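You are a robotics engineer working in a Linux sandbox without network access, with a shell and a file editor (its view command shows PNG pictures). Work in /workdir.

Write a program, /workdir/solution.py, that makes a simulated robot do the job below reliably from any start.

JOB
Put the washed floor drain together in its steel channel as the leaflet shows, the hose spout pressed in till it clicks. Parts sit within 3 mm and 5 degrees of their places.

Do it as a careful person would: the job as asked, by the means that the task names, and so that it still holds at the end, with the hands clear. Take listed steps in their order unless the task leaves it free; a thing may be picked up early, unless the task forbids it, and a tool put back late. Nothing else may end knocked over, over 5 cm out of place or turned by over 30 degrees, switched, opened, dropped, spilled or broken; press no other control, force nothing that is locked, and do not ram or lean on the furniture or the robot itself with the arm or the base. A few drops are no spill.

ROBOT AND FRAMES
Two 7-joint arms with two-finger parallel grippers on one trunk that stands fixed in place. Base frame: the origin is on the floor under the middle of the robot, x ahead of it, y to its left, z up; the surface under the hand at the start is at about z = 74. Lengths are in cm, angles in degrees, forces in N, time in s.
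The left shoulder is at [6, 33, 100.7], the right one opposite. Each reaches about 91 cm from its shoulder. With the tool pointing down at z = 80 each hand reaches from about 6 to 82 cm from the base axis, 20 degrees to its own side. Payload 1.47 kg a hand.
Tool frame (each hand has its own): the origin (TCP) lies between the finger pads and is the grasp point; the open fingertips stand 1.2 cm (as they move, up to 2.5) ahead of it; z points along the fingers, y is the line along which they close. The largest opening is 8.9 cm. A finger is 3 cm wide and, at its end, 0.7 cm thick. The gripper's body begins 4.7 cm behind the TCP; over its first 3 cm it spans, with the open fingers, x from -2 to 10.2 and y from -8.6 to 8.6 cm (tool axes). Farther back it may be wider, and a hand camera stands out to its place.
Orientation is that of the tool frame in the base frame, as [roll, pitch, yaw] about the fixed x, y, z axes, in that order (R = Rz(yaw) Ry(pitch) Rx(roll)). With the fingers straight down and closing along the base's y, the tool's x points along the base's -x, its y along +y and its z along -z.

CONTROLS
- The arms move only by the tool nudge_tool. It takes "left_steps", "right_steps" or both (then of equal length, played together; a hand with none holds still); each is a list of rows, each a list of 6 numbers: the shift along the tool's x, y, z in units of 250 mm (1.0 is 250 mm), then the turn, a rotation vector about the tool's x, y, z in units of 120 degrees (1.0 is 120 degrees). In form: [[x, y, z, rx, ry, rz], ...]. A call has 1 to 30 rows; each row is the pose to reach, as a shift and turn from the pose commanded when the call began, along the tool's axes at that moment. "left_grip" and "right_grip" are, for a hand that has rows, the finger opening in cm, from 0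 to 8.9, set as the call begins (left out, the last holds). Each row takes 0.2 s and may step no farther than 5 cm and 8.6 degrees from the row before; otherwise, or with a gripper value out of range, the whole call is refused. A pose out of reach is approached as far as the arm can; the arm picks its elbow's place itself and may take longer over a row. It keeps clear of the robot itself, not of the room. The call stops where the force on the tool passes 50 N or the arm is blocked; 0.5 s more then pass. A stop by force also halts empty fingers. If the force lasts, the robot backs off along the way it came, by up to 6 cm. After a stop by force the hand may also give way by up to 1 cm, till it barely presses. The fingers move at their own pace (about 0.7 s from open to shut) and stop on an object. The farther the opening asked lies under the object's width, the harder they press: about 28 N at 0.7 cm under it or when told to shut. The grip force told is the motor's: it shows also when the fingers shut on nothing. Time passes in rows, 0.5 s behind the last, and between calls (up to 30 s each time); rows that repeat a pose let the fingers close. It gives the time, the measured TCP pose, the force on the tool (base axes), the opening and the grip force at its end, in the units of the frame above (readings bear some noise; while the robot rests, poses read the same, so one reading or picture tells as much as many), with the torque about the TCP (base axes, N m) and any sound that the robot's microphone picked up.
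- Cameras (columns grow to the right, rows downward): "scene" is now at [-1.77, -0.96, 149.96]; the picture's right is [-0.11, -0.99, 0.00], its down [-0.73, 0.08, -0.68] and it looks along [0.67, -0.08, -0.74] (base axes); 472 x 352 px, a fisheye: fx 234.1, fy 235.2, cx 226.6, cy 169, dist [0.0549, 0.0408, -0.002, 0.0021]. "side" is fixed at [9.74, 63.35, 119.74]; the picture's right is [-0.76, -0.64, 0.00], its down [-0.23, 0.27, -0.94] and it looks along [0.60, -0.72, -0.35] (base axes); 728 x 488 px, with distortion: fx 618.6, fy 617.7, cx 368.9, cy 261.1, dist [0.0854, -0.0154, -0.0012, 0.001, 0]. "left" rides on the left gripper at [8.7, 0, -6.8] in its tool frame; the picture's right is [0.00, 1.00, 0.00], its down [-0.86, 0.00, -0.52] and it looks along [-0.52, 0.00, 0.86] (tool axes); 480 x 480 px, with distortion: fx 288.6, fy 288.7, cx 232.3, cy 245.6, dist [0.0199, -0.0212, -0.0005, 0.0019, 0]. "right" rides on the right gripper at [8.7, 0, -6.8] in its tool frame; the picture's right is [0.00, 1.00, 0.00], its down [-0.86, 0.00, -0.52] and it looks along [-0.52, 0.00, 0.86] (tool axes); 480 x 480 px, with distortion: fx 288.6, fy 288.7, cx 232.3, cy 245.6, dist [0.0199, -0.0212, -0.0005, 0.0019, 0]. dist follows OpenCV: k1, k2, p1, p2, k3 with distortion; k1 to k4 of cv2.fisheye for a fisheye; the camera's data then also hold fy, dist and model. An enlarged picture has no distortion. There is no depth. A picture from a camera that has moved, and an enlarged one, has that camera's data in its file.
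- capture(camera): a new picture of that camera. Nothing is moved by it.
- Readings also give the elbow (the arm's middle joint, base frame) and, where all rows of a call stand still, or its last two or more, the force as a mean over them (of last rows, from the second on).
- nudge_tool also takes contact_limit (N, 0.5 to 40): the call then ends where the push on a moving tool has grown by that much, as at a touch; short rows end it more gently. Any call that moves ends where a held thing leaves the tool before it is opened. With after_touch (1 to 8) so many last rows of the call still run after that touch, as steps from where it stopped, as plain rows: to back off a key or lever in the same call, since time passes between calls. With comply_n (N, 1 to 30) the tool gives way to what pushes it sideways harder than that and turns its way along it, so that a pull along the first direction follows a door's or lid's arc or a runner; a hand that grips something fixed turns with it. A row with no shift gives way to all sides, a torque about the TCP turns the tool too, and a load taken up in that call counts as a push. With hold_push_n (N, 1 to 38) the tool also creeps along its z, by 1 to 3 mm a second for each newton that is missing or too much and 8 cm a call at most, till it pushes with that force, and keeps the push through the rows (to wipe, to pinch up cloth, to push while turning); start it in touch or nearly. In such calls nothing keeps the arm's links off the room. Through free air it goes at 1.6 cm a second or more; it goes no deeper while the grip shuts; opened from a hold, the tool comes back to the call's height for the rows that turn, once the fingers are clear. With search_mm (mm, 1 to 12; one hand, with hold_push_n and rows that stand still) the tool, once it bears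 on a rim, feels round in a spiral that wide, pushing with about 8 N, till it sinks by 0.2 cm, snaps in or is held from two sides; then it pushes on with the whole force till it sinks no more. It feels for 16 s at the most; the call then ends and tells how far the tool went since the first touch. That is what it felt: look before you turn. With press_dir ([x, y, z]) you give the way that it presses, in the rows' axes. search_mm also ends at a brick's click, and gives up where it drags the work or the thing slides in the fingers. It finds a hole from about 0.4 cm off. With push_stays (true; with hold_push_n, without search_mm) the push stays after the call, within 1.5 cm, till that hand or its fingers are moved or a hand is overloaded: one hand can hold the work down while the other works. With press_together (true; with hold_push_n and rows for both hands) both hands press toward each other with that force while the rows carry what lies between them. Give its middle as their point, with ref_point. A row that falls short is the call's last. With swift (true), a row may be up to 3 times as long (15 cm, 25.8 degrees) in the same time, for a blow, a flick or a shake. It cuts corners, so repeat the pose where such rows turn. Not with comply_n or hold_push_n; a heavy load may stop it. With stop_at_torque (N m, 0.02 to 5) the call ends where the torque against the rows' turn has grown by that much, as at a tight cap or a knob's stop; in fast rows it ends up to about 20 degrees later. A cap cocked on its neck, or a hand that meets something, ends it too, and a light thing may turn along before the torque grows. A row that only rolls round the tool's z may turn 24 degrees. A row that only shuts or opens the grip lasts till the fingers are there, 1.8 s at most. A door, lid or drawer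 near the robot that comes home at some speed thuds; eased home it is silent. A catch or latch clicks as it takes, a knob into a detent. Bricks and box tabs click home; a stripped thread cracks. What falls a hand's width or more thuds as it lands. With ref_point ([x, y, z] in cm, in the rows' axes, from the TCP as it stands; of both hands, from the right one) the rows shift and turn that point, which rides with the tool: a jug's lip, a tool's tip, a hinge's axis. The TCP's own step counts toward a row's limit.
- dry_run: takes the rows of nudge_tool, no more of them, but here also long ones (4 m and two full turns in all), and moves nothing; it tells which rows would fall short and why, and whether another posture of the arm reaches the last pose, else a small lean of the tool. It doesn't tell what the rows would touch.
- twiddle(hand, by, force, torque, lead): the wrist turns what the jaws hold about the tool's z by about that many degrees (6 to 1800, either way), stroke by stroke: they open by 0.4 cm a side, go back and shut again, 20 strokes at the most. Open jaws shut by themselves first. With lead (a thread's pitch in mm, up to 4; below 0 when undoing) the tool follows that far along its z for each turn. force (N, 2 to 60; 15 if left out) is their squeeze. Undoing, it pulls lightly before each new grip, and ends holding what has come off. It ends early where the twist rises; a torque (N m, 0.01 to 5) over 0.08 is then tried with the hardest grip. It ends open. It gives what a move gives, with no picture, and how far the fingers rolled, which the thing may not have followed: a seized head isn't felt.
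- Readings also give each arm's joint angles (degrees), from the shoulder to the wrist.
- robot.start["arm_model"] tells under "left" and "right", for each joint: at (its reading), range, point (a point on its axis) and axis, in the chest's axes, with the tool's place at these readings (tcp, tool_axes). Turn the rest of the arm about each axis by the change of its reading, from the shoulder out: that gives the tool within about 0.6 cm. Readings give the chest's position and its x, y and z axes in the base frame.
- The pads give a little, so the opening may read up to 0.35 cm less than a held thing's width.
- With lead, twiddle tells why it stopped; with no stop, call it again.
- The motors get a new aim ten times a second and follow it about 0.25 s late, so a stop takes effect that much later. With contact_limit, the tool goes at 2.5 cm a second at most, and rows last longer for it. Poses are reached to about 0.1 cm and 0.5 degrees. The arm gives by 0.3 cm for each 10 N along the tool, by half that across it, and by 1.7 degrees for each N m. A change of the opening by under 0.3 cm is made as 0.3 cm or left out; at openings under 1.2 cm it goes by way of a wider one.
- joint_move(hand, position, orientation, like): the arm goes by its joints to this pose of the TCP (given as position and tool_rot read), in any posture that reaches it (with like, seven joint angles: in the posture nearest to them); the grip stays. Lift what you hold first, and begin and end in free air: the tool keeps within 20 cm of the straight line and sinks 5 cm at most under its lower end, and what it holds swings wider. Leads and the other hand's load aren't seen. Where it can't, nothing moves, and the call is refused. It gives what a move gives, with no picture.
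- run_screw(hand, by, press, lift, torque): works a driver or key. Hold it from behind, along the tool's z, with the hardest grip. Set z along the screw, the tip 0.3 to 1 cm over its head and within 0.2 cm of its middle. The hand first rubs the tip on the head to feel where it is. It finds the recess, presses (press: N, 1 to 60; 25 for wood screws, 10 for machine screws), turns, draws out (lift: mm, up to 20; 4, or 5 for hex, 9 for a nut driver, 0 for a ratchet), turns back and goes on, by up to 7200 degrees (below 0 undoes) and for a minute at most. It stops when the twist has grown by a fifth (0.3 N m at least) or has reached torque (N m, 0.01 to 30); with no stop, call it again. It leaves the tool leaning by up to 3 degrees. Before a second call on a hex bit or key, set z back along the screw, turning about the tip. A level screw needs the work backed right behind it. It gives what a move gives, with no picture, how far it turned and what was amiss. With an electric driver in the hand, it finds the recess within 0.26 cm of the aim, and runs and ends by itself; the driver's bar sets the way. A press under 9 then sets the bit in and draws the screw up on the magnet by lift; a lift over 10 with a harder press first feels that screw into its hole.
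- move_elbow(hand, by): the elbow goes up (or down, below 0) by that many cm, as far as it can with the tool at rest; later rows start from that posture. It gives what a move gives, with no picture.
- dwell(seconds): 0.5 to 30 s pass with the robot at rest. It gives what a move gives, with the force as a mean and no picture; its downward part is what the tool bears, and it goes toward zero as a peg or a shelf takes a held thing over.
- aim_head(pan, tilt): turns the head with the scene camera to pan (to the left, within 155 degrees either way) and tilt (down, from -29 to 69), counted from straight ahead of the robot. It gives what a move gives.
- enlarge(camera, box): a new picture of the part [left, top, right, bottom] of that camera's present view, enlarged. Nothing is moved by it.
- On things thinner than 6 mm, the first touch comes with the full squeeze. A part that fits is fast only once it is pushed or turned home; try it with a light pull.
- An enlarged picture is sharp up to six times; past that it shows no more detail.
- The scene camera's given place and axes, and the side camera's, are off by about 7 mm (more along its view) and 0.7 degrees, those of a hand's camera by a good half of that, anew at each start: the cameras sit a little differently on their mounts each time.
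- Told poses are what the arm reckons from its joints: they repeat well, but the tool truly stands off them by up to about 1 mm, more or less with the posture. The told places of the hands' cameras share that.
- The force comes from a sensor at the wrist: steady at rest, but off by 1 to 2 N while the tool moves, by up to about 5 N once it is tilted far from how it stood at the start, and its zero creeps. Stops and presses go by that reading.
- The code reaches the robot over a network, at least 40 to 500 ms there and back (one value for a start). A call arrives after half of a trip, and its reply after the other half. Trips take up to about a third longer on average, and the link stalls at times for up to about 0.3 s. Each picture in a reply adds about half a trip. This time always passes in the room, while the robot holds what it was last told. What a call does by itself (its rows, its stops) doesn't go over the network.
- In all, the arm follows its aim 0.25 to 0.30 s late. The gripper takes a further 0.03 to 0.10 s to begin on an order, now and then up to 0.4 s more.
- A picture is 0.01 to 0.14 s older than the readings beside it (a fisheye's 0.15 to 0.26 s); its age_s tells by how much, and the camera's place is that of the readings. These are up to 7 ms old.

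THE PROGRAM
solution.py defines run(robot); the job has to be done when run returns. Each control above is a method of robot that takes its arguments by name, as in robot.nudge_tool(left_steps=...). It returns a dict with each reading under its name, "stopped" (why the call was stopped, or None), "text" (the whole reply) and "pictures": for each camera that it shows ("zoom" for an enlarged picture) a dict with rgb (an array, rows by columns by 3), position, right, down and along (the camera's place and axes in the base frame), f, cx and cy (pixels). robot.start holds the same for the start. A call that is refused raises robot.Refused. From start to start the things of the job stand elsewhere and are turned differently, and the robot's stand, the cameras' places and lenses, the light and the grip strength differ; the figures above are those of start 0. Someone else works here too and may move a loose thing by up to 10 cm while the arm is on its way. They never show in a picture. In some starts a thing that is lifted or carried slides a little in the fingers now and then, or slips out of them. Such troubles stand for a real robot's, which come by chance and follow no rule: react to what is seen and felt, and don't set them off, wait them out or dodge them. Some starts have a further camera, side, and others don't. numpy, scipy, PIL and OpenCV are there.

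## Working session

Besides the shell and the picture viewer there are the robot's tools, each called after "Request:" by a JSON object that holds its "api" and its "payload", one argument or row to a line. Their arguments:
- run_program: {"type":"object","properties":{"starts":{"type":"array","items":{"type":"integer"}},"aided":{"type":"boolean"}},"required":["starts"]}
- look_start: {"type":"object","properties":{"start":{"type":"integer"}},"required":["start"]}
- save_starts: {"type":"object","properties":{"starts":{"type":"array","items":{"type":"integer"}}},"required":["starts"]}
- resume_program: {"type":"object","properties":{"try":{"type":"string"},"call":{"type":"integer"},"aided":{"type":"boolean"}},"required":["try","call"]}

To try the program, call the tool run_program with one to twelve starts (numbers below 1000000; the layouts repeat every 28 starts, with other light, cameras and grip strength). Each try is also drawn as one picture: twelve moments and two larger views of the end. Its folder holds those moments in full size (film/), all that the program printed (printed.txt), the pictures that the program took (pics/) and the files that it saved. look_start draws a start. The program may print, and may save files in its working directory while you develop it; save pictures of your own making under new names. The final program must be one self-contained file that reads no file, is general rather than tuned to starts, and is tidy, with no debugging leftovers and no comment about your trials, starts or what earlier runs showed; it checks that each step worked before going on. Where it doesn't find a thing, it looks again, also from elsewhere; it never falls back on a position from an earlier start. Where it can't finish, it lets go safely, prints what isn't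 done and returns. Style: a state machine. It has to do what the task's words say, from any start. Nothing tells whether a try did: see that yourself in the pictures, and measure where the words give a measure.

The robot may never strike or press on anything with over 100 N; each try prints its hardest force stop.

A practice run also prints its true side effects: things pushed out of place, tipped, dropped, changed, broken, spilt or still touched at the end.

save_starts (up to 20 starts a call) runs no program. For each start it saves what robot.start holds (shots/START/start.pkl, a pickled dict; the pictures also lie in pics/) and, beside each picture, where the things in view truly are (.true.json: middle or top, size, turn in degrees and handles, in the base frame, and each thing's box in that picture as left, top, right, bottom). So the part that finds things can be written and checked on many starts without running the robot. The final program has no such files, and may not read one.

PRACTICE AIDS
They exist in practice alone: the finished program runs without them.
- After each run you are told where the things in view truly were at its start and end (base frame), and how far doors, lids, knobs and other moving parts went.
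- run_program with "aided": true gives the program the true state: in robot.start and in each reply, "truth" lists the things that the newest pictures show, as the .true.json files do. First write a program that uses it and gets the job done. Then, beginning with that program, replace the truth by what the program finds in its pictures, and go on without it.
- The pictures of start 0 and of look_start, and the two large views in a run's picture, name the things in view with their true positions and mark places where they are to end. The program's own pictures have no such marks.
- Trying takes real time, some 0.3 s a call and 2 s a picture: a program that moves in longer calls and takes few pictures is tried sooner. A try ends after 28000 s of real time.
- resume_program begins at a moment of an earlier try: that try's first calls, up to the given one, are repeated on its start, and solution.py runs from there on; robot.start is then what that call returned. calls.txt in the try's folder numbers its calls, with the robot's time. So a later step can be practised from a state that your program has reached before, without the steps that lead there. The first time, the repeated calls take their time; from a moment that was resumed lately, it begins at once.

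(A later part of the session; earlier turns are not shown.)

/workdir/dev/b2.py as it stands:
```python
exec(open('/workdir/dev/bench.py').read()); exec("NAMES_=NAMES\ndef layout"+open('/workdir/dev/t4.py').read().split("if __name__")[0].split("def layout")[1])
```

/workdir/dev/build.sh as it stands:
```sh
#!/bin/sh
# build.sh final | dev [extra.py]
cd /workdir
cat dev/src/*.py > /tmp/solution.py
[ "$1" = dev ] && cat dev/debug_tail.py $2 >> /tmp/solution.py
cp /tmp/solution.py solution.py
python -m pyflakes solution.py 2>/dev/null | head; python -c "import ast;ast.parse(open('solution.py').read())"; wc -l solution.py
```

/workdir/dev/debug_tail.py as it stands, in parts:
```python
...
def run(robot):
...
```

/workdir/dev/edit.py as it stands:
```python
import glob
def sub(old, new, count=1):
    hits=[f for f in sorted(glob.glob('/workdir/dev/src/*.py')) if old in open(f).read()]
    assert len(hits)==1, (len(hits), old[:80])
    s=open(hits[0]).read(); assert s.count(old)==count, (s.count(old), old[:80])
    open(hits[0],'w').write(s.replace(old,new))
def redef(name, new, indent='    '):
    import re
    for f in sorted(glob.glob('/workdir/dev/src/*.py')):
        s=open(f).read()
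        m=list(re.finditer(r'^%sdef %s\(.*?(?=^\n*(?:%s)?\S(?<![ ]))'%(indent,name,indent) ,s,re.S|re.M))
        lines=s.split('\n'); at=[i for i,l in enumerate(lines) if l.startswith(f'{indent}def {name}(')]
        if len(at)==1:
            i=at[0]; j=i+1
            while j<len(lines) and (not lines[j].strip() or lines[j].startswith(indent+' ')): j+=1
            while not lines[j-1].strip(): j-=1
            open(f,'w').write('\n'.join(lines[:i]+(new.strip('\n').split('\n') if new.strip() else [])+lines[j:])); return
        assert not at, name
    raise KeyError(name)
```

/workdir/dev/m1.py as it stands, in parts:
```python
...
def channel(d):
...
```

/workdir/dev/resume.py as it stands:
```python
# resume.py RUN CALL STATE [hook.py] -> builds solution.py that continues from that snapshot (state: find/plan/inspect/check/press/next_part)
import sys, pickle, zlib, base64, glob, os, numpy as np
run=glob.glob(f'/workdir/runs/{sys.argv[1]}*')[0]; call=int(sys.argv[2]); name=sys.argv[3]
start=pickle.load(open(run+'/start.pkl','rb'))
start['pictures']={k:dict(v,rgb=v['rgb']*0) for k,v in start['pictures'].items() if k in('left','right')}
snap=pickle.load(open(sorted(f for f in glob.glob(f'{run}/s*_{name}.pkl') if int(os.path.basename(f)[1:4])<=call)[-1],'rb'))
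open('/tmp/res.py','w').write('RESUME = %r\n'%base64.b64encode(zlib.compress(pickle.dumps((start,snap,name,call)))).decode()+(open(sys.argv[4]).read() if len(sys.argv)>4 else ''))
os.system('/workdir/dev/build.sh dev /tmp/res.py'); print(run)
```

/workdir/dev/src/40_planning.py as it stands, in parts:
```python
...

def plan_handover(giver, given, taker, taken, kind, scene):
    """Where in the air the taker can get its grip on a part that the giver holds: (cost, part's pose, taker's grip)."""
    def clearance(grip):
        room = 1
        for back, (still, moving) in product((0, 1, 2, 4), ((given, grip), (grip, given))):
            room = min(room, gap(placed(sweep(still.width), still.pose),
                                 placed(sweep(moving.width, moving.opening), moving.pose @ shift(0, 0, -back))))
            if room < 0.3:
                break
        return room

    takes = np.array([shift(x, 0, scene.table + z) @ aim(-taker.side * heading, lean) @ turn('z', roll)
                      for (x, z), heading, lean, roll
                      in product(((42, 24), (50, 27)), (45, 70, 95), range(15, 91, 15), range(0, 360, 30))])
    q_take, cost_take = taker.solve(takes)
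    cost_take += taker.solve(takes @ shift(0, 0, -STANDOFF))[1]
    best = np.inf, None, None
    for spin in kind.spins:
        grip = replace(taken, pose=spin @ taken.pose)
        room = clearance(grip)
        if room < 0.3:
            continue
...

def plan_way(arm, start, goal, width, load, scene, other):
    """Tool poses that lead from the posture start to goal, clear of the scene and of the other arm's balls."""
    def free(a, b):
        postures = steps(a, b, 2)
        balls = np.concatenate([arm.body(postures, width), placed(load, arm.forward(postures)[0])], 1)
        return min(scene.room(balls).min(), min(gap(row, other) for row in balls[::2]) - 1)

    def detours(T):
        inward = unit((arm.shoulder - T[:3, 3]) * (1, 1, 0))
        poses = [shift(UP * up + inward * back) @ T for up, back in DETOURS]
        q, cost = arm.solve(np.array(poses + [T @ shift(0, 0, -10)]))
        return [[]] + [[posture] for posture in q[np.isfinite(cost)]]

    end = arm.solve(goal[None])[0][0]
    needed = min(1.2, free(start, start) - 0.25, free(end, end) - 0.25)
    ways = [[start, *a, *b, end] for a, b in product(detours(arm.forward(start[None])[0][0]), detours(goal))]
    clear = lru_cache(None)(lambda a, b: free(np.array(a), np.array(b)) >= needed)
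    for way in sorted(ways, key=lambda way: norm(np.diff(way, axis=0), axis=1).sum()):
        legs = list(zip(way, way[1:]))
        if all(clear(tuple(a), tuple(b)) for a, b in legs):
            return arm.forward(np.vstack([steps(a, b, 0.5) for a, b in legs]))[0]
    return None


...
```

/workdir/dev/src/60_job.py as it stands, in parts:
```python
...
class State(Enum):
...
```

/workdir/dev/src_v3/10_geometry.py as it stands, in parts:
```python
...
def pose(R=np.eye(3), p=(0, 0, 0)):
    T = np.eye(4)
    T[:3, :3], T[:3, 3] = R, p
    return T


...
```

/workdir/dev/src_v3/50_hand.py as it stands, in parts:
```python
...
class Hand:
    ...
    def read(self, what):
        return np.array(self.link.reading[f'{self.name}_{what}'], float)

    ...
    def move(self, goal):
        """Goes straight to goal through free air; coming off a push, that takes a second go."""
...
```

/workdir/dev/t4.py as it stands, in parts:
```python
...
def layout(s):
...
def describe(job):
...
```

View /tmp/a.png

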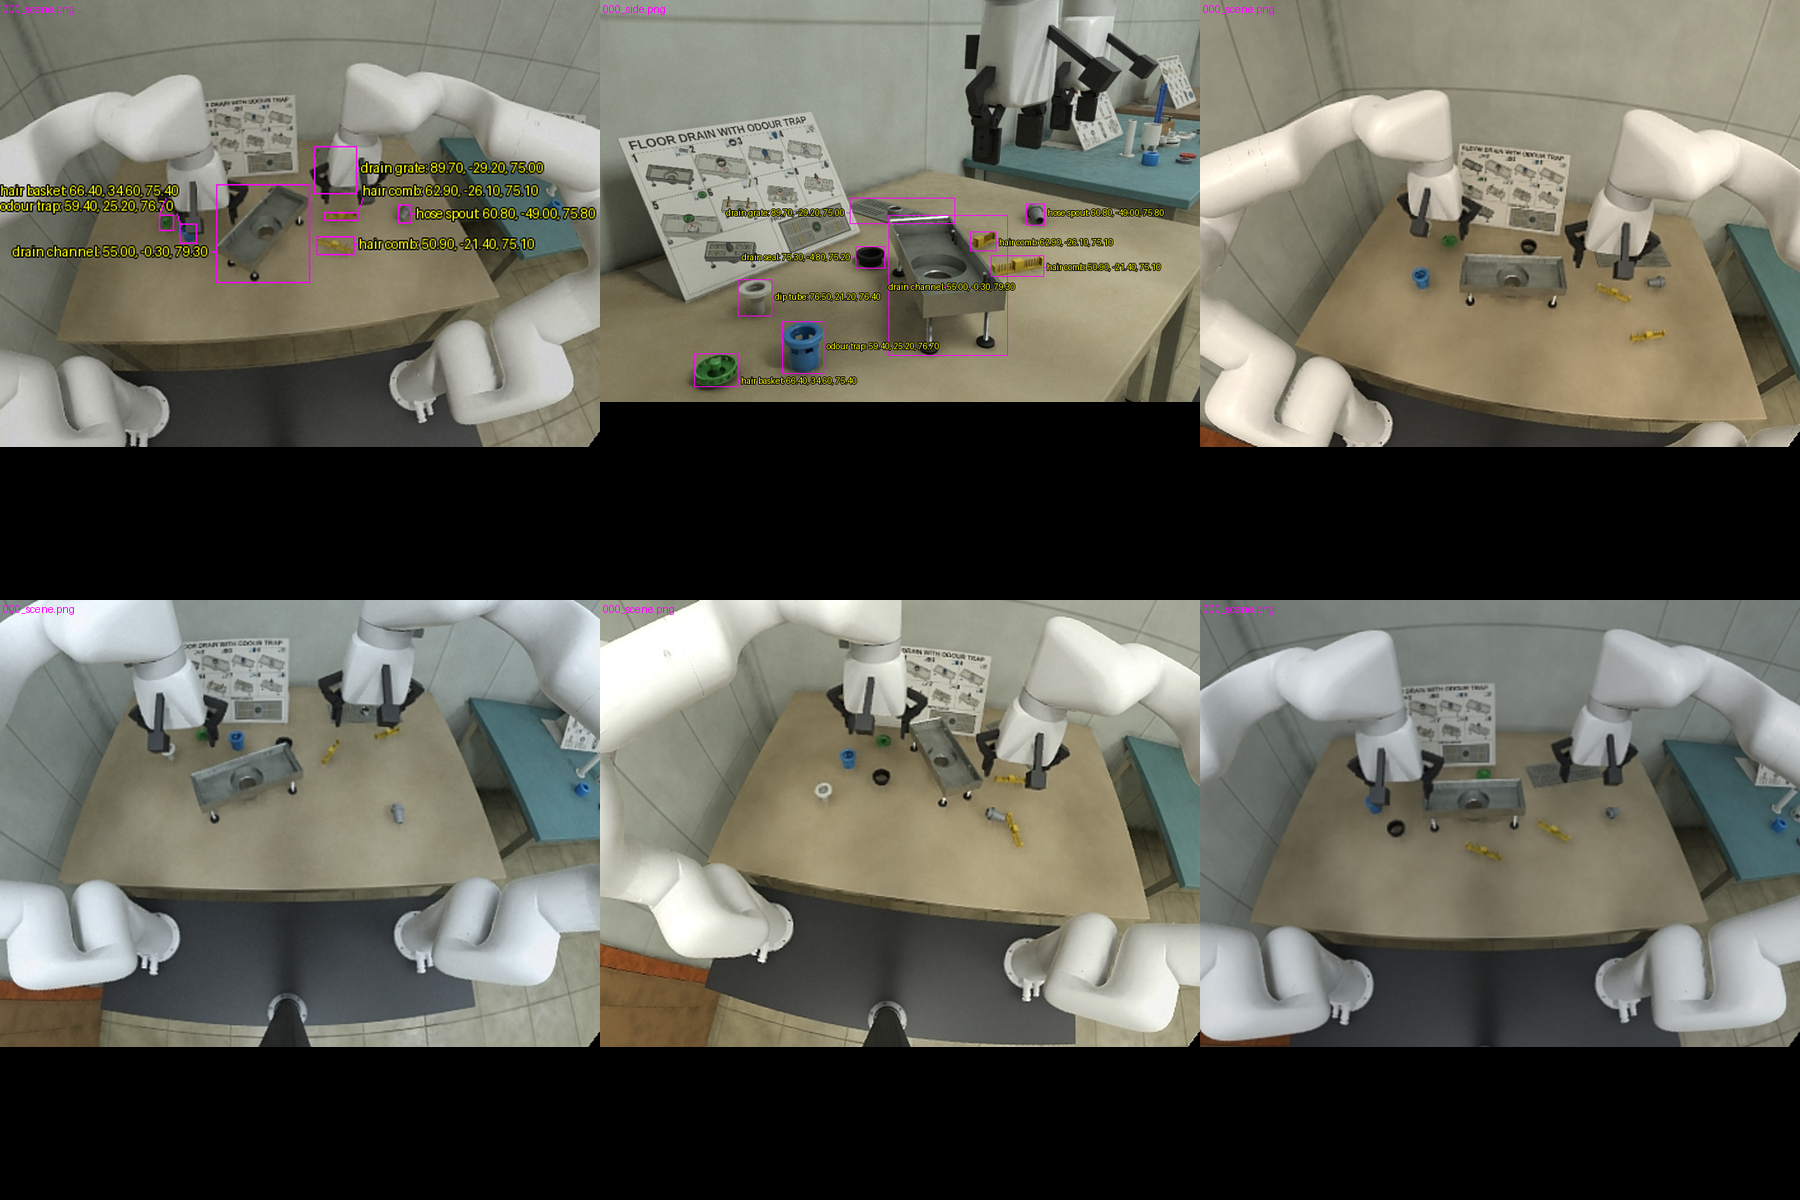

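```bash
cd /workdir; cat >> dev/slips.py <<'E'
for o in sorted(out,key=lambda o:o[6]):
    if not o[1]: print(o[6],o[0],o[2],'h %.0f d %.0f'%o[3:5])
E
python dev/slips.py | tail -32; ls -d runs/0[12][0-9]_* runs/03* | wc -l; ls -d runs/02[2-9]_* runs/03* | wc -l
```

```text
dip tube 19:0 19:0^ 19:2 19:0 19:0 19:0^ 19:8^ 19:5^ 21:2
grate *5:1 11:1 *12:1 *15:0 16:1 16:1 17:0 17:1 18:1 *19:3^ 19:6 *22:3^
hair basket *12:2 12:7 *12:4 15:1^ *15:12 15:1^ 15:0^ 16:1^ 17:1 17:20 19:1^
hair comb *14:1 15:0^ 15:1^ 16:6 16:1^ 16:4 *16:7 16:0^ 16:0^ 18:10 19:1^ 20:4^ 20:0^ 20:1^ 29:1^
hose spout *14:12 *16:16 *17:23 *17:18 *18:24 19:17 19:32 *20:25 20:16 20:29 *23:21 *40:23
odour trap 19:4 20:6^ 20:5 20:1^ 20:8 21:1 21:1^
seal 5:2 *12:1 *13:1 *15:14 *16:4 *16:5 16:2^ 16:8^ *17:9 17:2^ 17:7 17:1^ 18:4 18:2^
015_start1 hair comb SEAT h 16 d 7
018_start1 hair basket PICK h 12 d 2
018_start2 hair basket PICK h 15 d 12
021_start7 hose spout PICK h 17 d 18
021_start7 hose spout HAND_OVER h 17 d 23
021_start7 hose spout PICK h 14 d 12
021_start7 hose spout HAND_OVER h 40 d 23
022_start8 seal PICK h 16 d 4
022_start8 grate SEAT h 19 d 3
024_start12 seal PICK h 12 d 1
027_start32 hose spout PICK h 16 d 16
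029_start34 hair comb PICK h 14 d 1
029_start34 hose spout HAND_OVER h 23 d 21
029_start35 seal PICK h 16 d 5
029_start56 grate SEAT h 22 d 3
029_start57 seal SEAT h 17 d 9
029_start60 grate PICK h 15 d 0
031_start59 hose spout HAND_OVER h 18 d 24
031_start59 hose spout HAND_OVER h 20 d 25
031_start63 seal PICK h 13 d 1
031_start63 hair basket PICK h 12 d 4
031_start64 grate PICK h 5 d 1
031_start64 grate PICK h 12 d 1
031_start67 seal PICK h 15 d 14
54
35
```

```bash
cd /workdir; cat > /tmp/u2.py <<'E'
exec(open('/workdir/dev/b2.py').read())
import inspect,re
src=open('/workdir/dev/src/40_planning.py').read()
body=src[src.index('def plan_handover'):src.index('def plan_way')]
for spots in sys.argv[1:]:
  exec(body.replace('((42, 24), (50, 27))',spots)); line=''
  for s in range(14):
    job=layout(s)
    if job.parts[7].pose is None: continue
    for j,p in enumerate(job.parts[:7]):
        p.seat=p.kind.seats[-1 if j==5 else 0]; p.pose=job.channel.pose@p.seat; p.done=True
    job.part=job.parts[7]; text,on=describe(job)
    line+=' | %.1f %s'%(job.move.cost,on.target[[0,2],3].round() if on and on.state is State.HAND_OVER else text)
  print(spots,line,flush=True)
E
(OMP_NUM_THREADS=1 python /tmp/u2.py '((42, 24), (50, 27))' '((50, 24), (56, 27))' > /tmp/ua.txt &); OMP_NUM_THREADS=1 python /tmp/u2.py '((54, 22), (54, 27))' '((52, 20), (52, 26))'; sleep 10; cat /tmp/ua.txt
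```

```text
((54, 22), (54, 27))  | 5.4 [55. 98.] | 6.2 [55. 98.] | 5.4 [55. 98.] | 5.4 [55. 98.] | 5.4 [55. 98.] | 5.5 [55. 98.] | 5.4 [55. 98.] | 5.5 [55. 98.] | 5.9 [54. 99.] | 5.5 [55. 98.] | 5.6 [54. 99.] | 5.6 [54. 99.] | 5.4 [55. 98.] | 5.6 [54. 99.]
((52, 20), (52, 26))  | 5.4 [53. 97.] | 6.2 [53. 97.] | 5.4 [53. 97.] | 5.4 [53. 97.] | 5.4 [53. 97.] | 5.7 [53. 97.] | 5.4 [53. 97.] | 5.5 [53. 97.] | 5.9 [52. 98.] | 5.5 [53. 97.] | 5.7 [52. 98.] | 5.7 [52. 98.] | 5.4 [53. 97.] | 5.7 [52. 98.]
((42, 24), (50, 27))  | 5.4 [51. 98.] | 6.2 [51. 98.] | 5.4 [51. 98.] | 5.4 [51. 98.] | 5.4 [51. 98.] | 5.5 [51. 98.] | 5.4 [51. 98.] | 5.5 [51. 98.] | 5.9 [50. 99.] | 5.5 [51. 98.] | 5.7 [50. 99.] | 5.7 [50. 99.] | 5.4 [51. 98.] | 5.7 [50. 99.]
((50, 24), (56, 27))  | 5.4 [57. 98.] | 6.2 [57. 98.] | 5.4 [57. 98.] | 5.4 [57. 98.] | 5.4 [57. 98.] | 5.5 [57. 98.] | 5.4 [57. 98.] | 5.5 [57. 98.] | 5.9 [56. 99.] | 5.5 [57. 98.] | 5.6 [56. 99.] | 5.6 [56. 99.] | 5.4 [57. 98.] | 5.6 [56. 99.]
```

```bash
cd /workdir; python - <<'E'
exec(open('/workdir/dev/edit.py').read())
sub('((42, 24), (50, 27))','((46, 24), (54, 27))')
E
cat > /tmp/hook.py <<'E'
MAX_TROUBLES, MAX_REAL = 14, 4200
def HOOK(job, state):
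    job.lost = True
    job.run(state)
E
sed -i 's/_D\[.same.\] > 12/_D["same"] > 24/' dev/debug_tail.py
python dev/resume.py 031_start64 798 recover /tmp/hook.py
```

```text
2228 solution.py
/workdir/runs/031_start64
```

Request:
{"api": "resume_program", "payload": {
  "try": "031_start64",
  "call": 798,
  "aided": true
}}

```text
start 64: the program ran to its end; ended at 2172 s after 125 calls; force stops 0; side effects: none; picture: runs/032_start64/film.png
truly, at the start (base frame, cm): drain channel middle [64.3, -6.5, 79.3], turned -153.0 degrees; drain seal middle [57.7, 12.1, 75.2], turned 127.0 degrees; odour trap middle [62.7, 24.2, 76.7], turned 22.0 degrees; dip tube middle [47.8, 28.4, 76.4], turned 96.0 degrees; hair basket middle [75.0, 14.3, 75.4], turned 2.0 degrees; hair comb middle [64.6, -31.3, 75.1], turned 6.0 degrees; hair comb middle [44.4, -30.7, 75.1], turned -75.0 degrees; drain grate middle [84.2, -37.3, 75.0], turned -143.0 degrees; hose spout middle [48.2, -24.5, 75.8], turned -98.0 degrees
truly, at the end (base frame, cm): drain channel middle [66.0, -9.7, 79.3], turned -153.0 degrees; drain seal middle [66.1, -9.7, 78.9], turned -124.0 degrees; odour trap middle [66.0, -9.7, 78.3], turned 165.0 degrees; dip tube middle [66.0, -9.7, 79.4], turned 14.0 degrees; hair basket middle [66.1, -9.7, 82.4], turned -10.0 degrees; hair comb middle [58.2, -13.7, 82.6], turned 27.0 degrees; hair comb middle [73.9, -5.8, 82.6], turned -153.0 degrees; drain grate middle [66.1, -9.7, 85.0], turned -153.0 degrees; hose spout middle [66.1, -9.7, 87.7], turned -19.0 degrees
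The hose spout sits within 0.3 mm and 0.1 degrees of its place.
The drain is put together.
real 1476 s, calls 923, pictures 30
```

```bash
cd /workdir; grep -v '^  c\|^    v' runs/032_start64/log.txt | head -40; cat > /tmp/hook.py <<'E'
MAX_TROUBLES, MAX_REAL = 14, 4200
E
python dev/resume.py 031_start67 96 plan /tmp/hook.py
```

```text
RECOVER hose spout real 1171 call 798
FIND hose spout real 1182 call 804
SEARCH hose spout real 1182 call 804
SEARCH hose spout real 1196 call 811
FIND hose spout real 1208 call 815
SEARCH hose spout real 1222 call 820
TAKE_STOCK hose spout real 1222 call 820
FIND hose spout real 1259 call 834
PLAN hose spout real 1281 call 845
  -> PICK right cost 6.06 grip [-0.93  0.    1.3 ] lean 105 w 4.2
PICK hose spout real 1287 call 845
INSPECT hose spout real 1314 call 860
  -> HAND_OVER right cost 5.96 grip [0.   0.29 3.7 ] lean 8 w 4.2
HAND_OVER hose spout real 1316 call 861
INSPECT hose spout real 1365 call 878
  -> SEAT left cost 1.80 grip [0.05 0.39 3.63] lean 8 w 4.2
SEAT hose spout real 1367 call 879
CHECK hose spout real 1405 call 890
PRESS hose spout real 1417 call 897
CHECK hose spout real 1463 call 913
NEXT_PART hose spout real 1472 call 920
PUSH_BACK hose spout real 1472 call 920
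FINISH hose spout real 1472 call 920
2225 solution.py
/workdir/runs/031_start67
```

Request:
{"api": "resume_program", "payload": {
  "try": "031_start67",
  "call": 96,
  "aided": true
}}

```text
start 67: the program ran to its end; ended at 1467 s after 519 calls; force stops 0; side effects: none; picture: runs/033_start67/film.png
truly, at the start (base frame, cm): drain channel middle [58.6, 3.0, 79.3], turned -88.0 degrees; drain seal middle [52.9, 27.5, 75.2], turned 63.0 degrees; odour trap middle [61.8, 36.6, 76.7], turned 26.0 degrees; dip tube middle [73.5, 19.4, 76.4], turned 157.0 degrees; hair basket middle [76.9, -0.2, 75.4], turned 18.0 degrees; hair comb middle [45.0, -0.1, 75.1], turned -24.0 degrees; hair comb middle [52.2, -21.9, 75.1], turned 143.0 degrees; drain grate middle [80.1, -31.0, 75.0], turned -77.0 degrees; hose spout middle [58.8, -43.5, 75.8], turned -60.0 degrees
truly, at the end (base frame, cm): drain channel middle [61.9, 3.5, 79.3], turned -86.0 degrees; drain seal middle [61.9, 3.5, 78.9], turned -118.0 degrees; odour trap middle [61.9, 3.5, 78.4], turned 21.0 degrees; dip tube middle [61.9, 3.5, 79.4], turned 153.0 degrees; hair basket middle [61.9, 3.5, 82.5], turned -14.0 degrees; hair comb middle [61.4, 12.3, 82.6], turned 94.0 degrees; hair comb middle [62.4, -5.2, 82.6], turned 94.0 degrees; drain grate middle [61.9, 3.5, 85.0], turned -86.0 degrees; hose spout middle [61.9, 3.5, 87.7], turned -73.0 degrees
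PICK: the fingers closed to 4.9 cm on the seal
The seal sits within 0.8 mm and 0.3 degrees of its place.
The odour trap sits within 0.7 mm and 0.5 degrees of its place.
The dip tube sits within 1.2 mm and 0.3 degrees of its place.
The hair basket sits within 1.1 mm and 0.4 degrees of its place.
The hair comb sits within 0.6 mm and 0.3 degrees of its place.
The hair comb sits within 0.7 mm and 0.8 degrees of its place.
The grate sits within 0.5 mm and 0.5 degrees of its place.
The hose spout sits within 0.5 mm and 0.1 degrees of its place.
The drain is put together.
real 1323 s, calls 615, pictures 149
```

```bash
cd /workdir; grep -v '^  c\|^    v' runs/033_start67/log.txt | head -32; grep -n -A14 '^PICK seal' runs/033_start67/log.txt | head -40 | cut -c1-170
```

```text
PLAN seal real 108 call 96
MAKE_ROOM seal real 163 call 96
FIND seal real 200 call 111
PLAN seal real 216 call 120
MAKE_ROOM seal real 259 call 120
FIND seal real 308 call 137
PLAN seal real 328 call 147
  -> PICK right cost 32.06 grip [-0.29 -0.08 -0.19] lean 168 w 5.798697782826537
PICK seal real 384 call 147
  TROUBLE the fingers closed to 4.9 cm on the seal
RECOVER seal real 424 call 161
FIND seal real 441 call 168
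PLAN seal real 463 call 178
  -> PICK right cost 6.70 grip [ 0.67 -1.93 -1.25] lean 158 w 0.9
PICK seal real 473 call 178
INSPECT seal real 504 call 195
  -> HAND_OVER right cost 6.42 grip [-1.99  1.01  3.64] lean 15 w 1.4
HAND_OVER seal real 507 call 196
INSPECT seal real 568 call 216
  -> SEAT left cost 0.69 grip [-1.92  1.08  3.75] lean 17 w 1.4
SEAT seal real 569 call 217
CHECK seal real 602 call 231
PRESS seal real 609 call 236
CHECK seal real 622 call 244
PRESS seal real 630 call 249
CHECK seal real 649 call 256
NEXT_PART seal real 657 call 261
FIND odour trap real 657 call 261
PLAN odour trap real 666 call 266
  -> PICK left cost 0.42 grip [0.  0.  6.4] lean 0 w 5.4
PICK odour trap real 667 call 266
INSPECT odour trap real 683 call 276
60:PICK seal real 384 call 147
61-  c148 nudge l n10 t470 [ 49.05  37.68 103.2 ] F [-0.2 -0.2 -0.9] w 0.35 0.0 q [  2 -16 -13 125  10  63  29] 
62-  c149 nudge l n9 t472 [ 29.88  49.97 107.94] F [-0.1  0.4 -0.5] w 0.35 0.0 q [ -5 -53 -23 140 -13  77 -20] 
63-  c150 move_ l n0 t474 [ 29.87  49.94 107.97] F [ 0.2  0.2 -0.4] w 0.35 0.0 q [-22 -49 -13 140  -2  75 -32] 
64-  c151 nudge r n11 t477 [ 50.4  -37.74 107.09] F [0.1 0.3 0.4] w 7.59 0.1 q [-12 -14   6 117   1  68 -72] 
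65-  c152 nudge r n10 t480 [ 59.5  -12.09  99.32] F [0.1 0.5 0.2] w 7.59 0.0 q [  5  14  21  98 -14  62 -92] 
66-  c153 nudge r n10 t482 [53.86 11.19 89.33] F [0.4 0.4 0.1] w 7.59 0.1 q [  26   38   28   82  -31   61 -105] 
67-  c154 move_ r n0 t484 [53.86 11.21 89.34] F [0.2 0.4 0.5] w 7.59 0.0 q [  31   36   20   82  -26   59 -108] 
68-    v9 0.61  | hannel e[ 0.03 -0.01 -0.01] tilt 0/0 | seal e[-0.01  0.03 -0.07] tilt 180/180
69-  c156 nudge r n26 L6 t490 [53.83 11.2  76.45] F [0.2 0.4 0.3] w 7.59 0.1 q [  33   47   16   86  -31   46 -102] 
70-    v10 0.52  | hannel e[ 0.03 -0.01 -0.01] tilt 0/0 | seal e[ 0.04  0.1  -0.07] tilt 180/180
71-  c158 nudge r n9 L6 t493 [56.34 11.5  76.53] F [0.3 0.6 0.3] w 7.59 0.1 q [  32   50   16   80  -31   48 -105] 
72-    v11 0.51  | hannel e[ 0.03 -0.01 -0.01] tilt 0/0 | seal e[-0.05  0.12 -0.08] tilt 180/180
73-  c160 nudge r n2 t494 [56.32 11.51 76.54] F [0.2 0.6 0.5] w 7.59 0.1 q [  32   50   16   80  -31   48 -105] 
74-  c161 nudge r n4 t496 [56.32 11.53 76.62] F [0.5 0.5 1.8] w 4.87 2.1 q [  32   50   16   80  -31   48 -104] 
--
97:PICK seal real 473 call 178
98-  c179 nudge l n10 t555 [ 47.78  38.05 103.43] F [-0.2  0.  -0.4] w 0.35 0.0 q [  1 -17 -13 125  10  65  21] 
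99-  c180 nudge l n9 t558 [ 30.02  50.05 107.96] F [ 0.   0.1 -0.6] w 0.35 0.0 q [ -6 -52 -23 140 -12  76 -22] 
100-  c181 move_ l n0 t559 [ 30.06  50.02 107.95] F [-0.2  0.1 -0.4] w 0.35 0.0 q [-24 -48 -13 140  -1  75 -33] 
101-  c182 nudge r n9 t562 [ 52.25 -36.09 105.6 ] F [0.6 0.2 0.3] w 2.69 0.1 q [-41 -14  35 117   3  65   4] 
102-  c183 nudge r n9 t564 [ 59.73 -11.06  98.2 ] F [ 0.4  0.  -0.2] w 2.69 0.1 q [-17  20  51 100 -35  63  61] 
103-  c184 move_ r n0 t566 [ 59.65 -11.03  98.2 ] F [0.2 0.3 0.5] w 2.69 0.0 q [ -5  16  37 100 -28  60  57] 
104-  c185 nudge r n9 t568 [54.33  9.95 90.36] F [0.2 0.5 0.1] w 2.69 0.0 q [ 21  35  34  88 -46  60  88] 
105-  c186 move_ r n0 t569 [54.35  9.96 90.39] F [0.3 0.2 0.2] w 2.69 0.0 q [ 27  33  26  89 -41  57  85] 
106-    v16 0.56 
107-  c188 nudge r n20 L6 t574 [54.27  9.81 80.64] F [0.1 0.3 0.2] w 2.69 0.0 q [ 30  41  21  92 -47  47  92] 
108-    v17 0.53 
109-  c190 nudge r n11 L6 t578 [54.34  9.91 77.62] F [0.2 0.1 0.3] w 2.69 0.0 q [ 31  44  19  92 -49  45  94] 
110-    v18 0.52 
111-  c192 nudge r n2 t579 [54.25  9.77 77.59] F [0.3 0.4 0.2] w 2.69 0.1 q [ 30  44  20  92 -49  44  93] 
```

```bash
cd /workdir; sed -n 1,59p runs/033_start67/log.txt | grep -v 'move_' | cut -c1-190; tail -5 runs/033_start67/log.txt | cut -c1-150; grep -n PUSH_BACK -A25 runs/033_start67/log.txt | cut -c1-170
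```

```text
PLAN seal real 108 call 96
MAKE_ROOM seal real 163 call 96
  c97 nudge l n13 t278 [ 45.74  33.66 102.18] F [ 0.1  0.1 -0.7] w 0.35 0.0 q [ 15 -16  -8 125 -17  72 -49] 
  c98 nudge l n13 t281 [ 30.    49.99 108.01] F [ 0.1  0.1 -0.5] w 0.35 0.0 q [ -8 -52 -22 140 -11  76 -23] 
  c100 nudge r n12 t286 [ 52.63 -25.56 101.65] F [0.  0.4 0.1] w 8.89 0.0 q [-10  -5  19 116   2  64   7] 
  c101 nudge r n12 t289 [50.15  2.68 89.01] F [ 0.2  0.4 -0.2] w 8.89 0.0 q [ 13  26  31 100 -15  58  46] 
  c102 nudge r n16 L6 t293 [50.13  2.66 82.97] F [-0.1  0.4  0. ] w 8.89 0.1 q [ 15  31  28 102 -18  51  49] 
  c103 nudge r n20 L30 t298 [54.63  3.14 83.08] F [-8.6 -0.1  3.1] w 8.89 0.3 q [ 16  37  26  92 -19  56  46] 
  c104 nudge r n4 t299 [50.58  2.36 82.9 ] F [ 0.1  0.4 -0.2] w 8.89 0.0 q [ 15  31  27 103 -18  51  48] 
  c105 nudge r n4 t301 [50.54  2.46 87.12] F [ 0.   0.5 -0.3] w 8.89 0.0 q [ 14  27  28 101 -15  56  46] 
  c106 nudge r n7 t303 [58.01 -1.92 95.64] F [ 0.1  0.5 -0.1] w 8.89 0.1 q [ 17  29  19  80 -10  73  77] 
  c107 nudge r n7 t305 [ 60.67  -4.64 104.94] F [-0.1  0.5 -0.3] w 8.89 0.1 q [ 20  31  12  62  -7  88 106] 
    v0 0.30 0.44 0.12 J2.03 J2.18 J0.61 0.44  | hannel e[0.07 0.08 0.  ] tilt 0/0 | seal e[-0.15  0.36 -0.04] tilt 180/180
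  c109 nudge r n8 t310 [ 54.39  -0.45 103.87] F [-0.1  0.4 -0.7] w 8.89 0.0 q [ 31  10  14 101 -38  62  99] 
  c110 nudge r n8 t313 [ 44.57   3.06 100.81] F [ 0.1  0.3 -0.8] w 8.89 0.1 q [ 35  -6  18 128 -55  41  91] 
    v1 0.31 0.35 0.51 J1.31 J1.84 J2.01 0.52 0.47  | hannel e[ 0.06  0.07 -0.06] tilt 0/0 | seal e[-0.15  0.36 -0.04] tilt 180/180
FIND seal real 200 call 111
  c112 nudge r n11 t319 [ 49.78 -28.92 104.92] F [ 0.   0.5 -0.6] w 8.89 0.1 q [ 21 -20  -3 132 -36  58  43] 
  c113 nudge r n11 t322 [ 29.89 -49.92 107.99] F [ 0.1  0.6 -0.5] w 8.89 0.0 q [ 11 -60 -31 139 -25  81  -8] 
  c115 nudge l n10 t326 [ 44.48  43.58 104.91] F [-0.1  0.  -0.2] w 0.35 0.1 q [ -4 -26  -9 131  -7  62 -68] 
  c116 nudge l n9 t329 [54.33 29.17 98.66] F [ 0.1  0.2 -0.6] w 0.35 0.1 q [  10   -6   -2  124  -11   51 -101] 
  c117 nudge l n9 t331 [56.4  11.58 90.54] F [ 0.   0.  -0.3] w 0.35 0.0 q [  19   11    7  118  -17   41 -128] 
    v2 0.22 0.18 0.53 0.30 0.24 0.52 J1.44 J1.49 J1.94 J1.50 J1.27 J1.93  | hannel e[ 0.06  0.07 -0.06] tilt 0/0 | seal e[ 0.03  0.01 -0.04] tilt 180/180
  c119 nudge l n9 t336 [54.86  8.02 89.97] F [ 0.2  0.  -0.3] w 0.35 0.1 q [ 36  22   2 103 -34  65 -64] 
    v3 0.54 0.54 0.27 0.16 J2.01 J2.00 J1.40 J1.16  | hannel e[ 0.06  0.07 -0.06] tilt 0/0 | seal e[ 0.03  0.02 -0.04] tilt 180/180
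PLAN seal real 216 call 120
MAKE_ROOM seal real 259 call 120
  c121 nudge l n12 t370 [ 47.25  39.6  102.73] F [-0.1  0.1 -0.4] w 0.35 0.0 q [ 13 -14 -15 122 -15  71 -51] 
  c122 nudge l n11 t373 [ 29.99  49.97 108.03] F [ 0.1  0.  -0.4] w 0.35 0.0 q [ -8 -52 -22 140 -11  76 -22] 
  c124 nudge r n13 t377 [ 55.07 -23.69 101.9 ] F [0.5 0.5 0.2] w 8.89 0.0 q [ -4   0  15 109  -1  65  11] 
  c125 nudge r n12 t380 [53.52  2.92 89.02] F [ 0.1  0.3 -0.2] w 8.89 0.2 q [ 18  30  24  92 -14  61  43] 
  c126 nudge r n16 L6 t384 [53.53  2.9  82.88] F [ 0.3  0.5 -0.1] w 8.89 0.1 q [ 19  35  22  95 -16  53  44] 
  c127 nudge r n21 L30 t389 [58.11  3.51 82.96] F [-8.1 -0.6  2.7] w 8.89 0.4 q [ 20  42  21  82 -16  59  41] 
  c128 nudge r n4 t391 [54.04  2.65 82.86] F [ 0.2  0.5 -0.2] w 8.89 0.1 q [ 19  35  22  94 -15  54  43] 
  c129 nudge r n4 t392 [54.01  2.76 87.18] F [ 0.1  0.1 -0.3] w 8.89 0.0 q [ 18  32  22  92 -13  59  42] 
  c130 nudge r n10 t395 [ 45.18   7.6  100.66] F [ 0.2  0.2 -1.2] w 8.89 0.1 q [ 45   9  16 110 -54  62 103] 
    v4 0.27 0.31 0.19 J0.97 J1.28 J0.84 0.31  | hannel e[-3.44 -0.33 -0.06] tilt 0/0 | seal e[ 0.03  0.02 -0.04] tilt 180/180
  c132 nudge r n8 t400 [ 55.83   0.08 102.23] F [ 0.1  0.5 -0.3] w 8.89 0.1 q [ 35  22   9  82 -27  76 110] 
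  c133 nudge r n7 t402 [ 62.22  -4.66 104.84] F [ 0.1  0.3 -0.4] w 8.89 0.0 q [ 23  36   7  54  -4  91 119] 
    v5 0.29 0.43 0.11 J1.85 J2.17 J0.59 0.43  | hannel e[ 0.07  0.05 -0.07] tilt 0/0 | seal e[ 0.03  0.02 -0.04] tilt 180/180
  c135 nudge r n12 t408 [ 65.15   0.39 105.32] F [ 0.1  0.2 -0.5] w 8.89 0.1 q [ 21  42  18  46 -10  86  51] 
  c136 nudge r n12 t411 [ 67.09   4.86 106.05] F [ 0.2  0.3 -0.4] w 8.89 0.1 q [ 21  48  25  38 -16  82  -9] 
    v6 0.51 0.51 0.51 J2.18 J2.18 J2.18 0.51 0.47  | hannel e[ 0.03 -0.01 -0.01] tilt 0/0 | seal e[ 0.03  0.02 -0.04] tilt 180/180
FIND seal real 308 call 137
  c138 nudge r n9 t417 [ 64.62 -20.33 114.09] F [ 0.5  0.4 -0.5] w 8.89 0.0 q [ -7  18  27  71 -11  80 -19] 
  c139 nudge r n9 t420 [ 49.81 -41.92 114.73] F [ 0.3  0.3 -0.3] w 8.89 0.0 q [-24 -14  11 105   2  78 -33] 
  c140 nudge r n9 t422 [ 30.02 -49.84 107.97] F [ 0.5  0.3 -0.5] w 8.89 0.0 q [-34 -47  -6 140   6  75 -39] 
  c141 nudge l n10 t425 [ 52.74  32.83 102.36] F [0.1 0.1 0.1] w 0.35 0.1 q [ -4  -1   7 109  -7  74 -40] 
  c142 nudge l n10 t428 [56.66 11.31 90.49] F [-0.2  0.2 -0.1] w 0.35 0.1 q [ 13  28  18  90 -19  75 -38] 
    v7 0.24 0.21 0.58 J1.48 J1.38 J2.32  | hannel e[ 0.03 -0.01 -0.01] tilt 0/0 | seal e[ 0.02  0.02 -0.04] tilt 180/180
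  c144 nudge l n10 t432 [55.57 10.33 89.61] F [ 0.3  0.2 -0.3] w 0.35 0.0 q [15 23 11 98 -5 66 14] 
  c145 nudge l n9 t434 [55.68 10.47 89.87] F [ 0.1 -0.1 -0.3] w 0.35 0.1 q [ 17  19   5 104   8  58  59] 
  c146 nudge l n9 t437 [56.58 11.38 90.47] F [-0.1  0.3 -0.3] w 0.35 0.0 q [ 18  15   0 110  18  51  97] 
    v8 0.60 0.20 0.13 J2.40 J1.65 J0.87  | hannel e[ 0.03 -0.01 -0.01] tilt 0/0 | seal e[ 0.01  0.03 -0.07] tilt 180/180
PLAN seal real 328 call 147
  -> PICK right cost 32.06 grip [-0.29 -0.08 -0.19] lean 168 w 5.798697782826537
PUSH_BACK hose spout real 1318 call 612
FINISH hose spout real 1318 call 612
  c613 nudge l n12 t1462 [ 55.12  33.91 111.76] F [-0.4  0.3 -0.6] w 4.03 0.0 q [ -3  -1   2  94   0  82 -43] 
  c614 nudge l n12 t1466 [ 29.88  50.07 108.06] F [-0.3  0.2 -0.3] w 4.03 0.0 q [-22 -48 -13 140  -2  75 -32] 
  c615 move_ l n0 t1467 [ 29.89  50.07 108.07] F [-0.3  0.2 -0.5] w 4.03 0.1 q [-33 -47  -7 140   4  75 -39] 
622:PUSH_BACK hose spout real 1318 call 612
623-FINISH hose spout real 1318 call 612
624-  c613 nudge l n12 t1462 [ 55.12  33.91 111.76] F [-0.4  0.3 -0.6] w 4.03 0.0 q [ -3  -1   2  94   0  82 -43] 
625-  c614 nudge l n12 t1466 [ 29.88  50.07 108.06] F [-0.3  0.2 -0.3] w 4.03 0.0 q [-22 -48 -13 140  -2  75 -32] 
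626-  c615 move_ l n0 t1467 [ 29.89  50.07 108.07] F [-0.3  0.2 -0.5] w 4.03 0.1 q [-33 -47  -7 140   4  75 -39] 
```

```bash
cd /workdir; grep -n 'MAKE_ROOM' runs/033_start67/log.txt; grep -v '^  c\|^    v' runs/033_start67/log.txt | sed -n 50,75p
```

```text
2:MAKE_ROOM seal real 163 call 96
29:MAKE_ROOM seal real 259 call 120
285:MAKE_ROOM hair basket real 817 call 333
PLAN hair basket real 854 call 349
  -> PICK left cost 2.97 grip [0.09 0.   3.  ] lean 22 w 5.4
PICK hair basket real 857 call 349
INSPECT hair basket real 872 call 359
  -> SEAT left cost 0.53 grip [-0.01  0.06  3.04] lean 23 w 5.4
SEAT hair basket real 874 call 360
CHECK hair basket real 900 call 371
NEXT_PART hair basket real 906 call 376
FIND hair comb real 906 call 376
PLAN hair comb real 918 call 385
  -> PICK right cost 0.53 grip [-0.  -0.7  3.2] lean 0 w 1.4
PICK hair comb real 918 call 385
INSPECT hair comb real 930 call 395
  -> SEAT right cost 0.41 grip [0.09 0.63 3.34] lean 1 w 1.4
SEAT hair comb real 931 call 396
INSPECT hair comb real 952 call 407
  -> SEAT right cost 0.09 grip [0.04 0.26 3.25] lean 8 w 1.4
SEAT hair comb real 953 call 408
CHECK hair comb real 988 call 427
NEXT_PART hair comb real 994 call 432
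FIND hair comb real 994 call 432
SEARCH hair comb real 994 call 432
TAKE_STOCK hair comb real 994 call 432
FIND hair comb real 1028 call 447
PLAN hair comb real 1041 call 452
  -> PICK left cost 0.27 grip [-0.   0.   3.2] lean 0 w 1.4
```

```bash
cd /workdir; tail -5 runs/033_start67/calls.txt | cut -c1-150; cat > /tmp/hook.py <<'E'
def HOOK(job, state):
    job.shoved = np.array([4., -4, 0])
    job.run(state)
E
python dev/resume.py 033_start67 612 push_back /tmp/hook.py
```

```text
611 1455.8 s nudge_tool
612 1456.0 s enlarge
613 1461.9 s nudge_tool
614 1465.8 s nudge_tool
615 1467.0 s move_elbow
2227 solution.py
/workdir/runs/033_start67
```

Request:
{"api": "resume_program", "payload": {
  "try": "033_start67",
  "call": 612,
  "aided": true
}}

```text
start 67: the program ran to its end; ended at 1519 s after 23 calls; force stops 0; side effects: none; picture: runs/034_start67/film.png
truly, at the start (base frame, cm): drain channel middle [58.6, 3.0, 79.3], turned -88.0 degrees; drain seal middle [52.9, 27.5, 75.2], turned 63.0 degrees; odour trap middle [61.8, 36.6, 76.7], turned 26.0 degrees; dip tube middle [73.5, 19.4, 76.4], turned 157.0 degrees; hair basket middle [76.9, -0.2, 75.4], turned 18.0 degrees; hair comb middle [45.0, -0.1, 75.1], turned -24.0 degrees; hair comb middle [52.2, -21.9, 75.1], turned 143.0 degrees; drain grate middle [80.1, -31.0, 75.0], turned -77.0 degrees; hose spout middle [58.8, -43.5, 75.8], turned -60.0 degrees
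truly, at the end (base frame, cm): drain channel middle [61.4, 6.4, 79.3], turned -86.0 degrees; drain seal middle [61.4, 6.3, 78.9], turned -119.0 degrees; odour trap middle [61.4, 6.4, 78.3], turned 19.0 degrees; dip tube middle [61.4, 6.3, 79.4], turned 154.0 degrees; hair basket middle [61.4, 6.3, 82.4], turned -14.0 degrees; hair comb middle [60.8, 15.1, 82.6], turned 94.0 degrees; hair comb middle [62.2, -2.4, 84.2], turned 94.0 degrees; drain grate middle [80.1, -31.0, 75.0], turned -77.0 degrees; hose spout middle [40.5, 17.0, 75.8], turned -157.0 degrees
PUSH_BACK: the channel does not show
The drain is put together.
real 1000 s, calls 635, pictures 4
```

```bash
cd /workdir; ls runs/029_start41/s*.pkl | tail -3; c=$(ls runs/029_start41/s*finish.pkl | sed 's/.*\/s\([0-9]*\)_.*/\1/'); echo $c; cat > /tmp/hook.py <<'E'
def HOOK(job, state):
    job.shoved = np.array([8., 0, 0])
    job.run(State.PUSH_BACK)
E
python dev/resume.py 029_start41 $c finish /tmp/hook.py
```

```text
runs/029_start41/s406_finish.pkl
runs/029_start41/s406_next_part.pkl
runs/029_start41/start.pkl
406
2227 solution.py
/workdir/runs/029_start41
```

Request:
{"api": "resume_program", "payload": {
  "try": "029_start41",
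  "call": 406,
  "aided": true
}}

```text
start 41: the program ran to its end; ended at 938 s after 37 calls; force stops 0; side effects: none; picture: runs/035_start41/film.png
truly, at the start (base frame, cm): drain channel middle [52.7, -2.9, 79.3], turned 142.0 degrees; drain seal middle [79.7, 1.7, 75.2], turned 137.0 degrees; odour trap middle [73.7, 14.3, 76.7], turned -47.0 degrees; dip tube middle [80.8, 29.4, 76.4], turned -48.0 degrees; hair basket middle [62.6, 16.8, 75.4], turned -22.0 degrees; hair comb middle [66.0, -24.0, 75.1], turned 171.0 degrees; hair comb middle [74.8, -39.8, 75.1], turned 176.0 degrees; drain grate middle [88.3, -36.5, 75.0], turned -81.0 degrees; hose spout middle [69.2, -37.1, 75.8], turned -58.0 degrees
truly, at the end (base frame, cm): drain channel middle [48.0, -3.7, 79.3], turned 142.0 degrees; drain seal middle [48.0, -3.7, 78.9], turned 172.0 degrees; odour trap middle [48.1, -3.7, 78.3], turned -13.0 degrees; dip tube middle [48.1, -3.8, 79.4], turned -44.0 degrees; hair basket middle [48.1, -3.8, 82.4], turned 3.0 degrees; hair comb middle [54.9, -9.2, 82.6], turned 142.0 degrees; hair comb middle [41.2, 1.7, 82.6], turned -38.0 degrees; drain grate middle [48.0, -3.8, 85.0], turned 142.0 degrees; hose spout middle [48.0, -3.8, 87.7], turned -68.0 degrees
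The drain is put together.
real 857 s, calls 443, pictures 6
```

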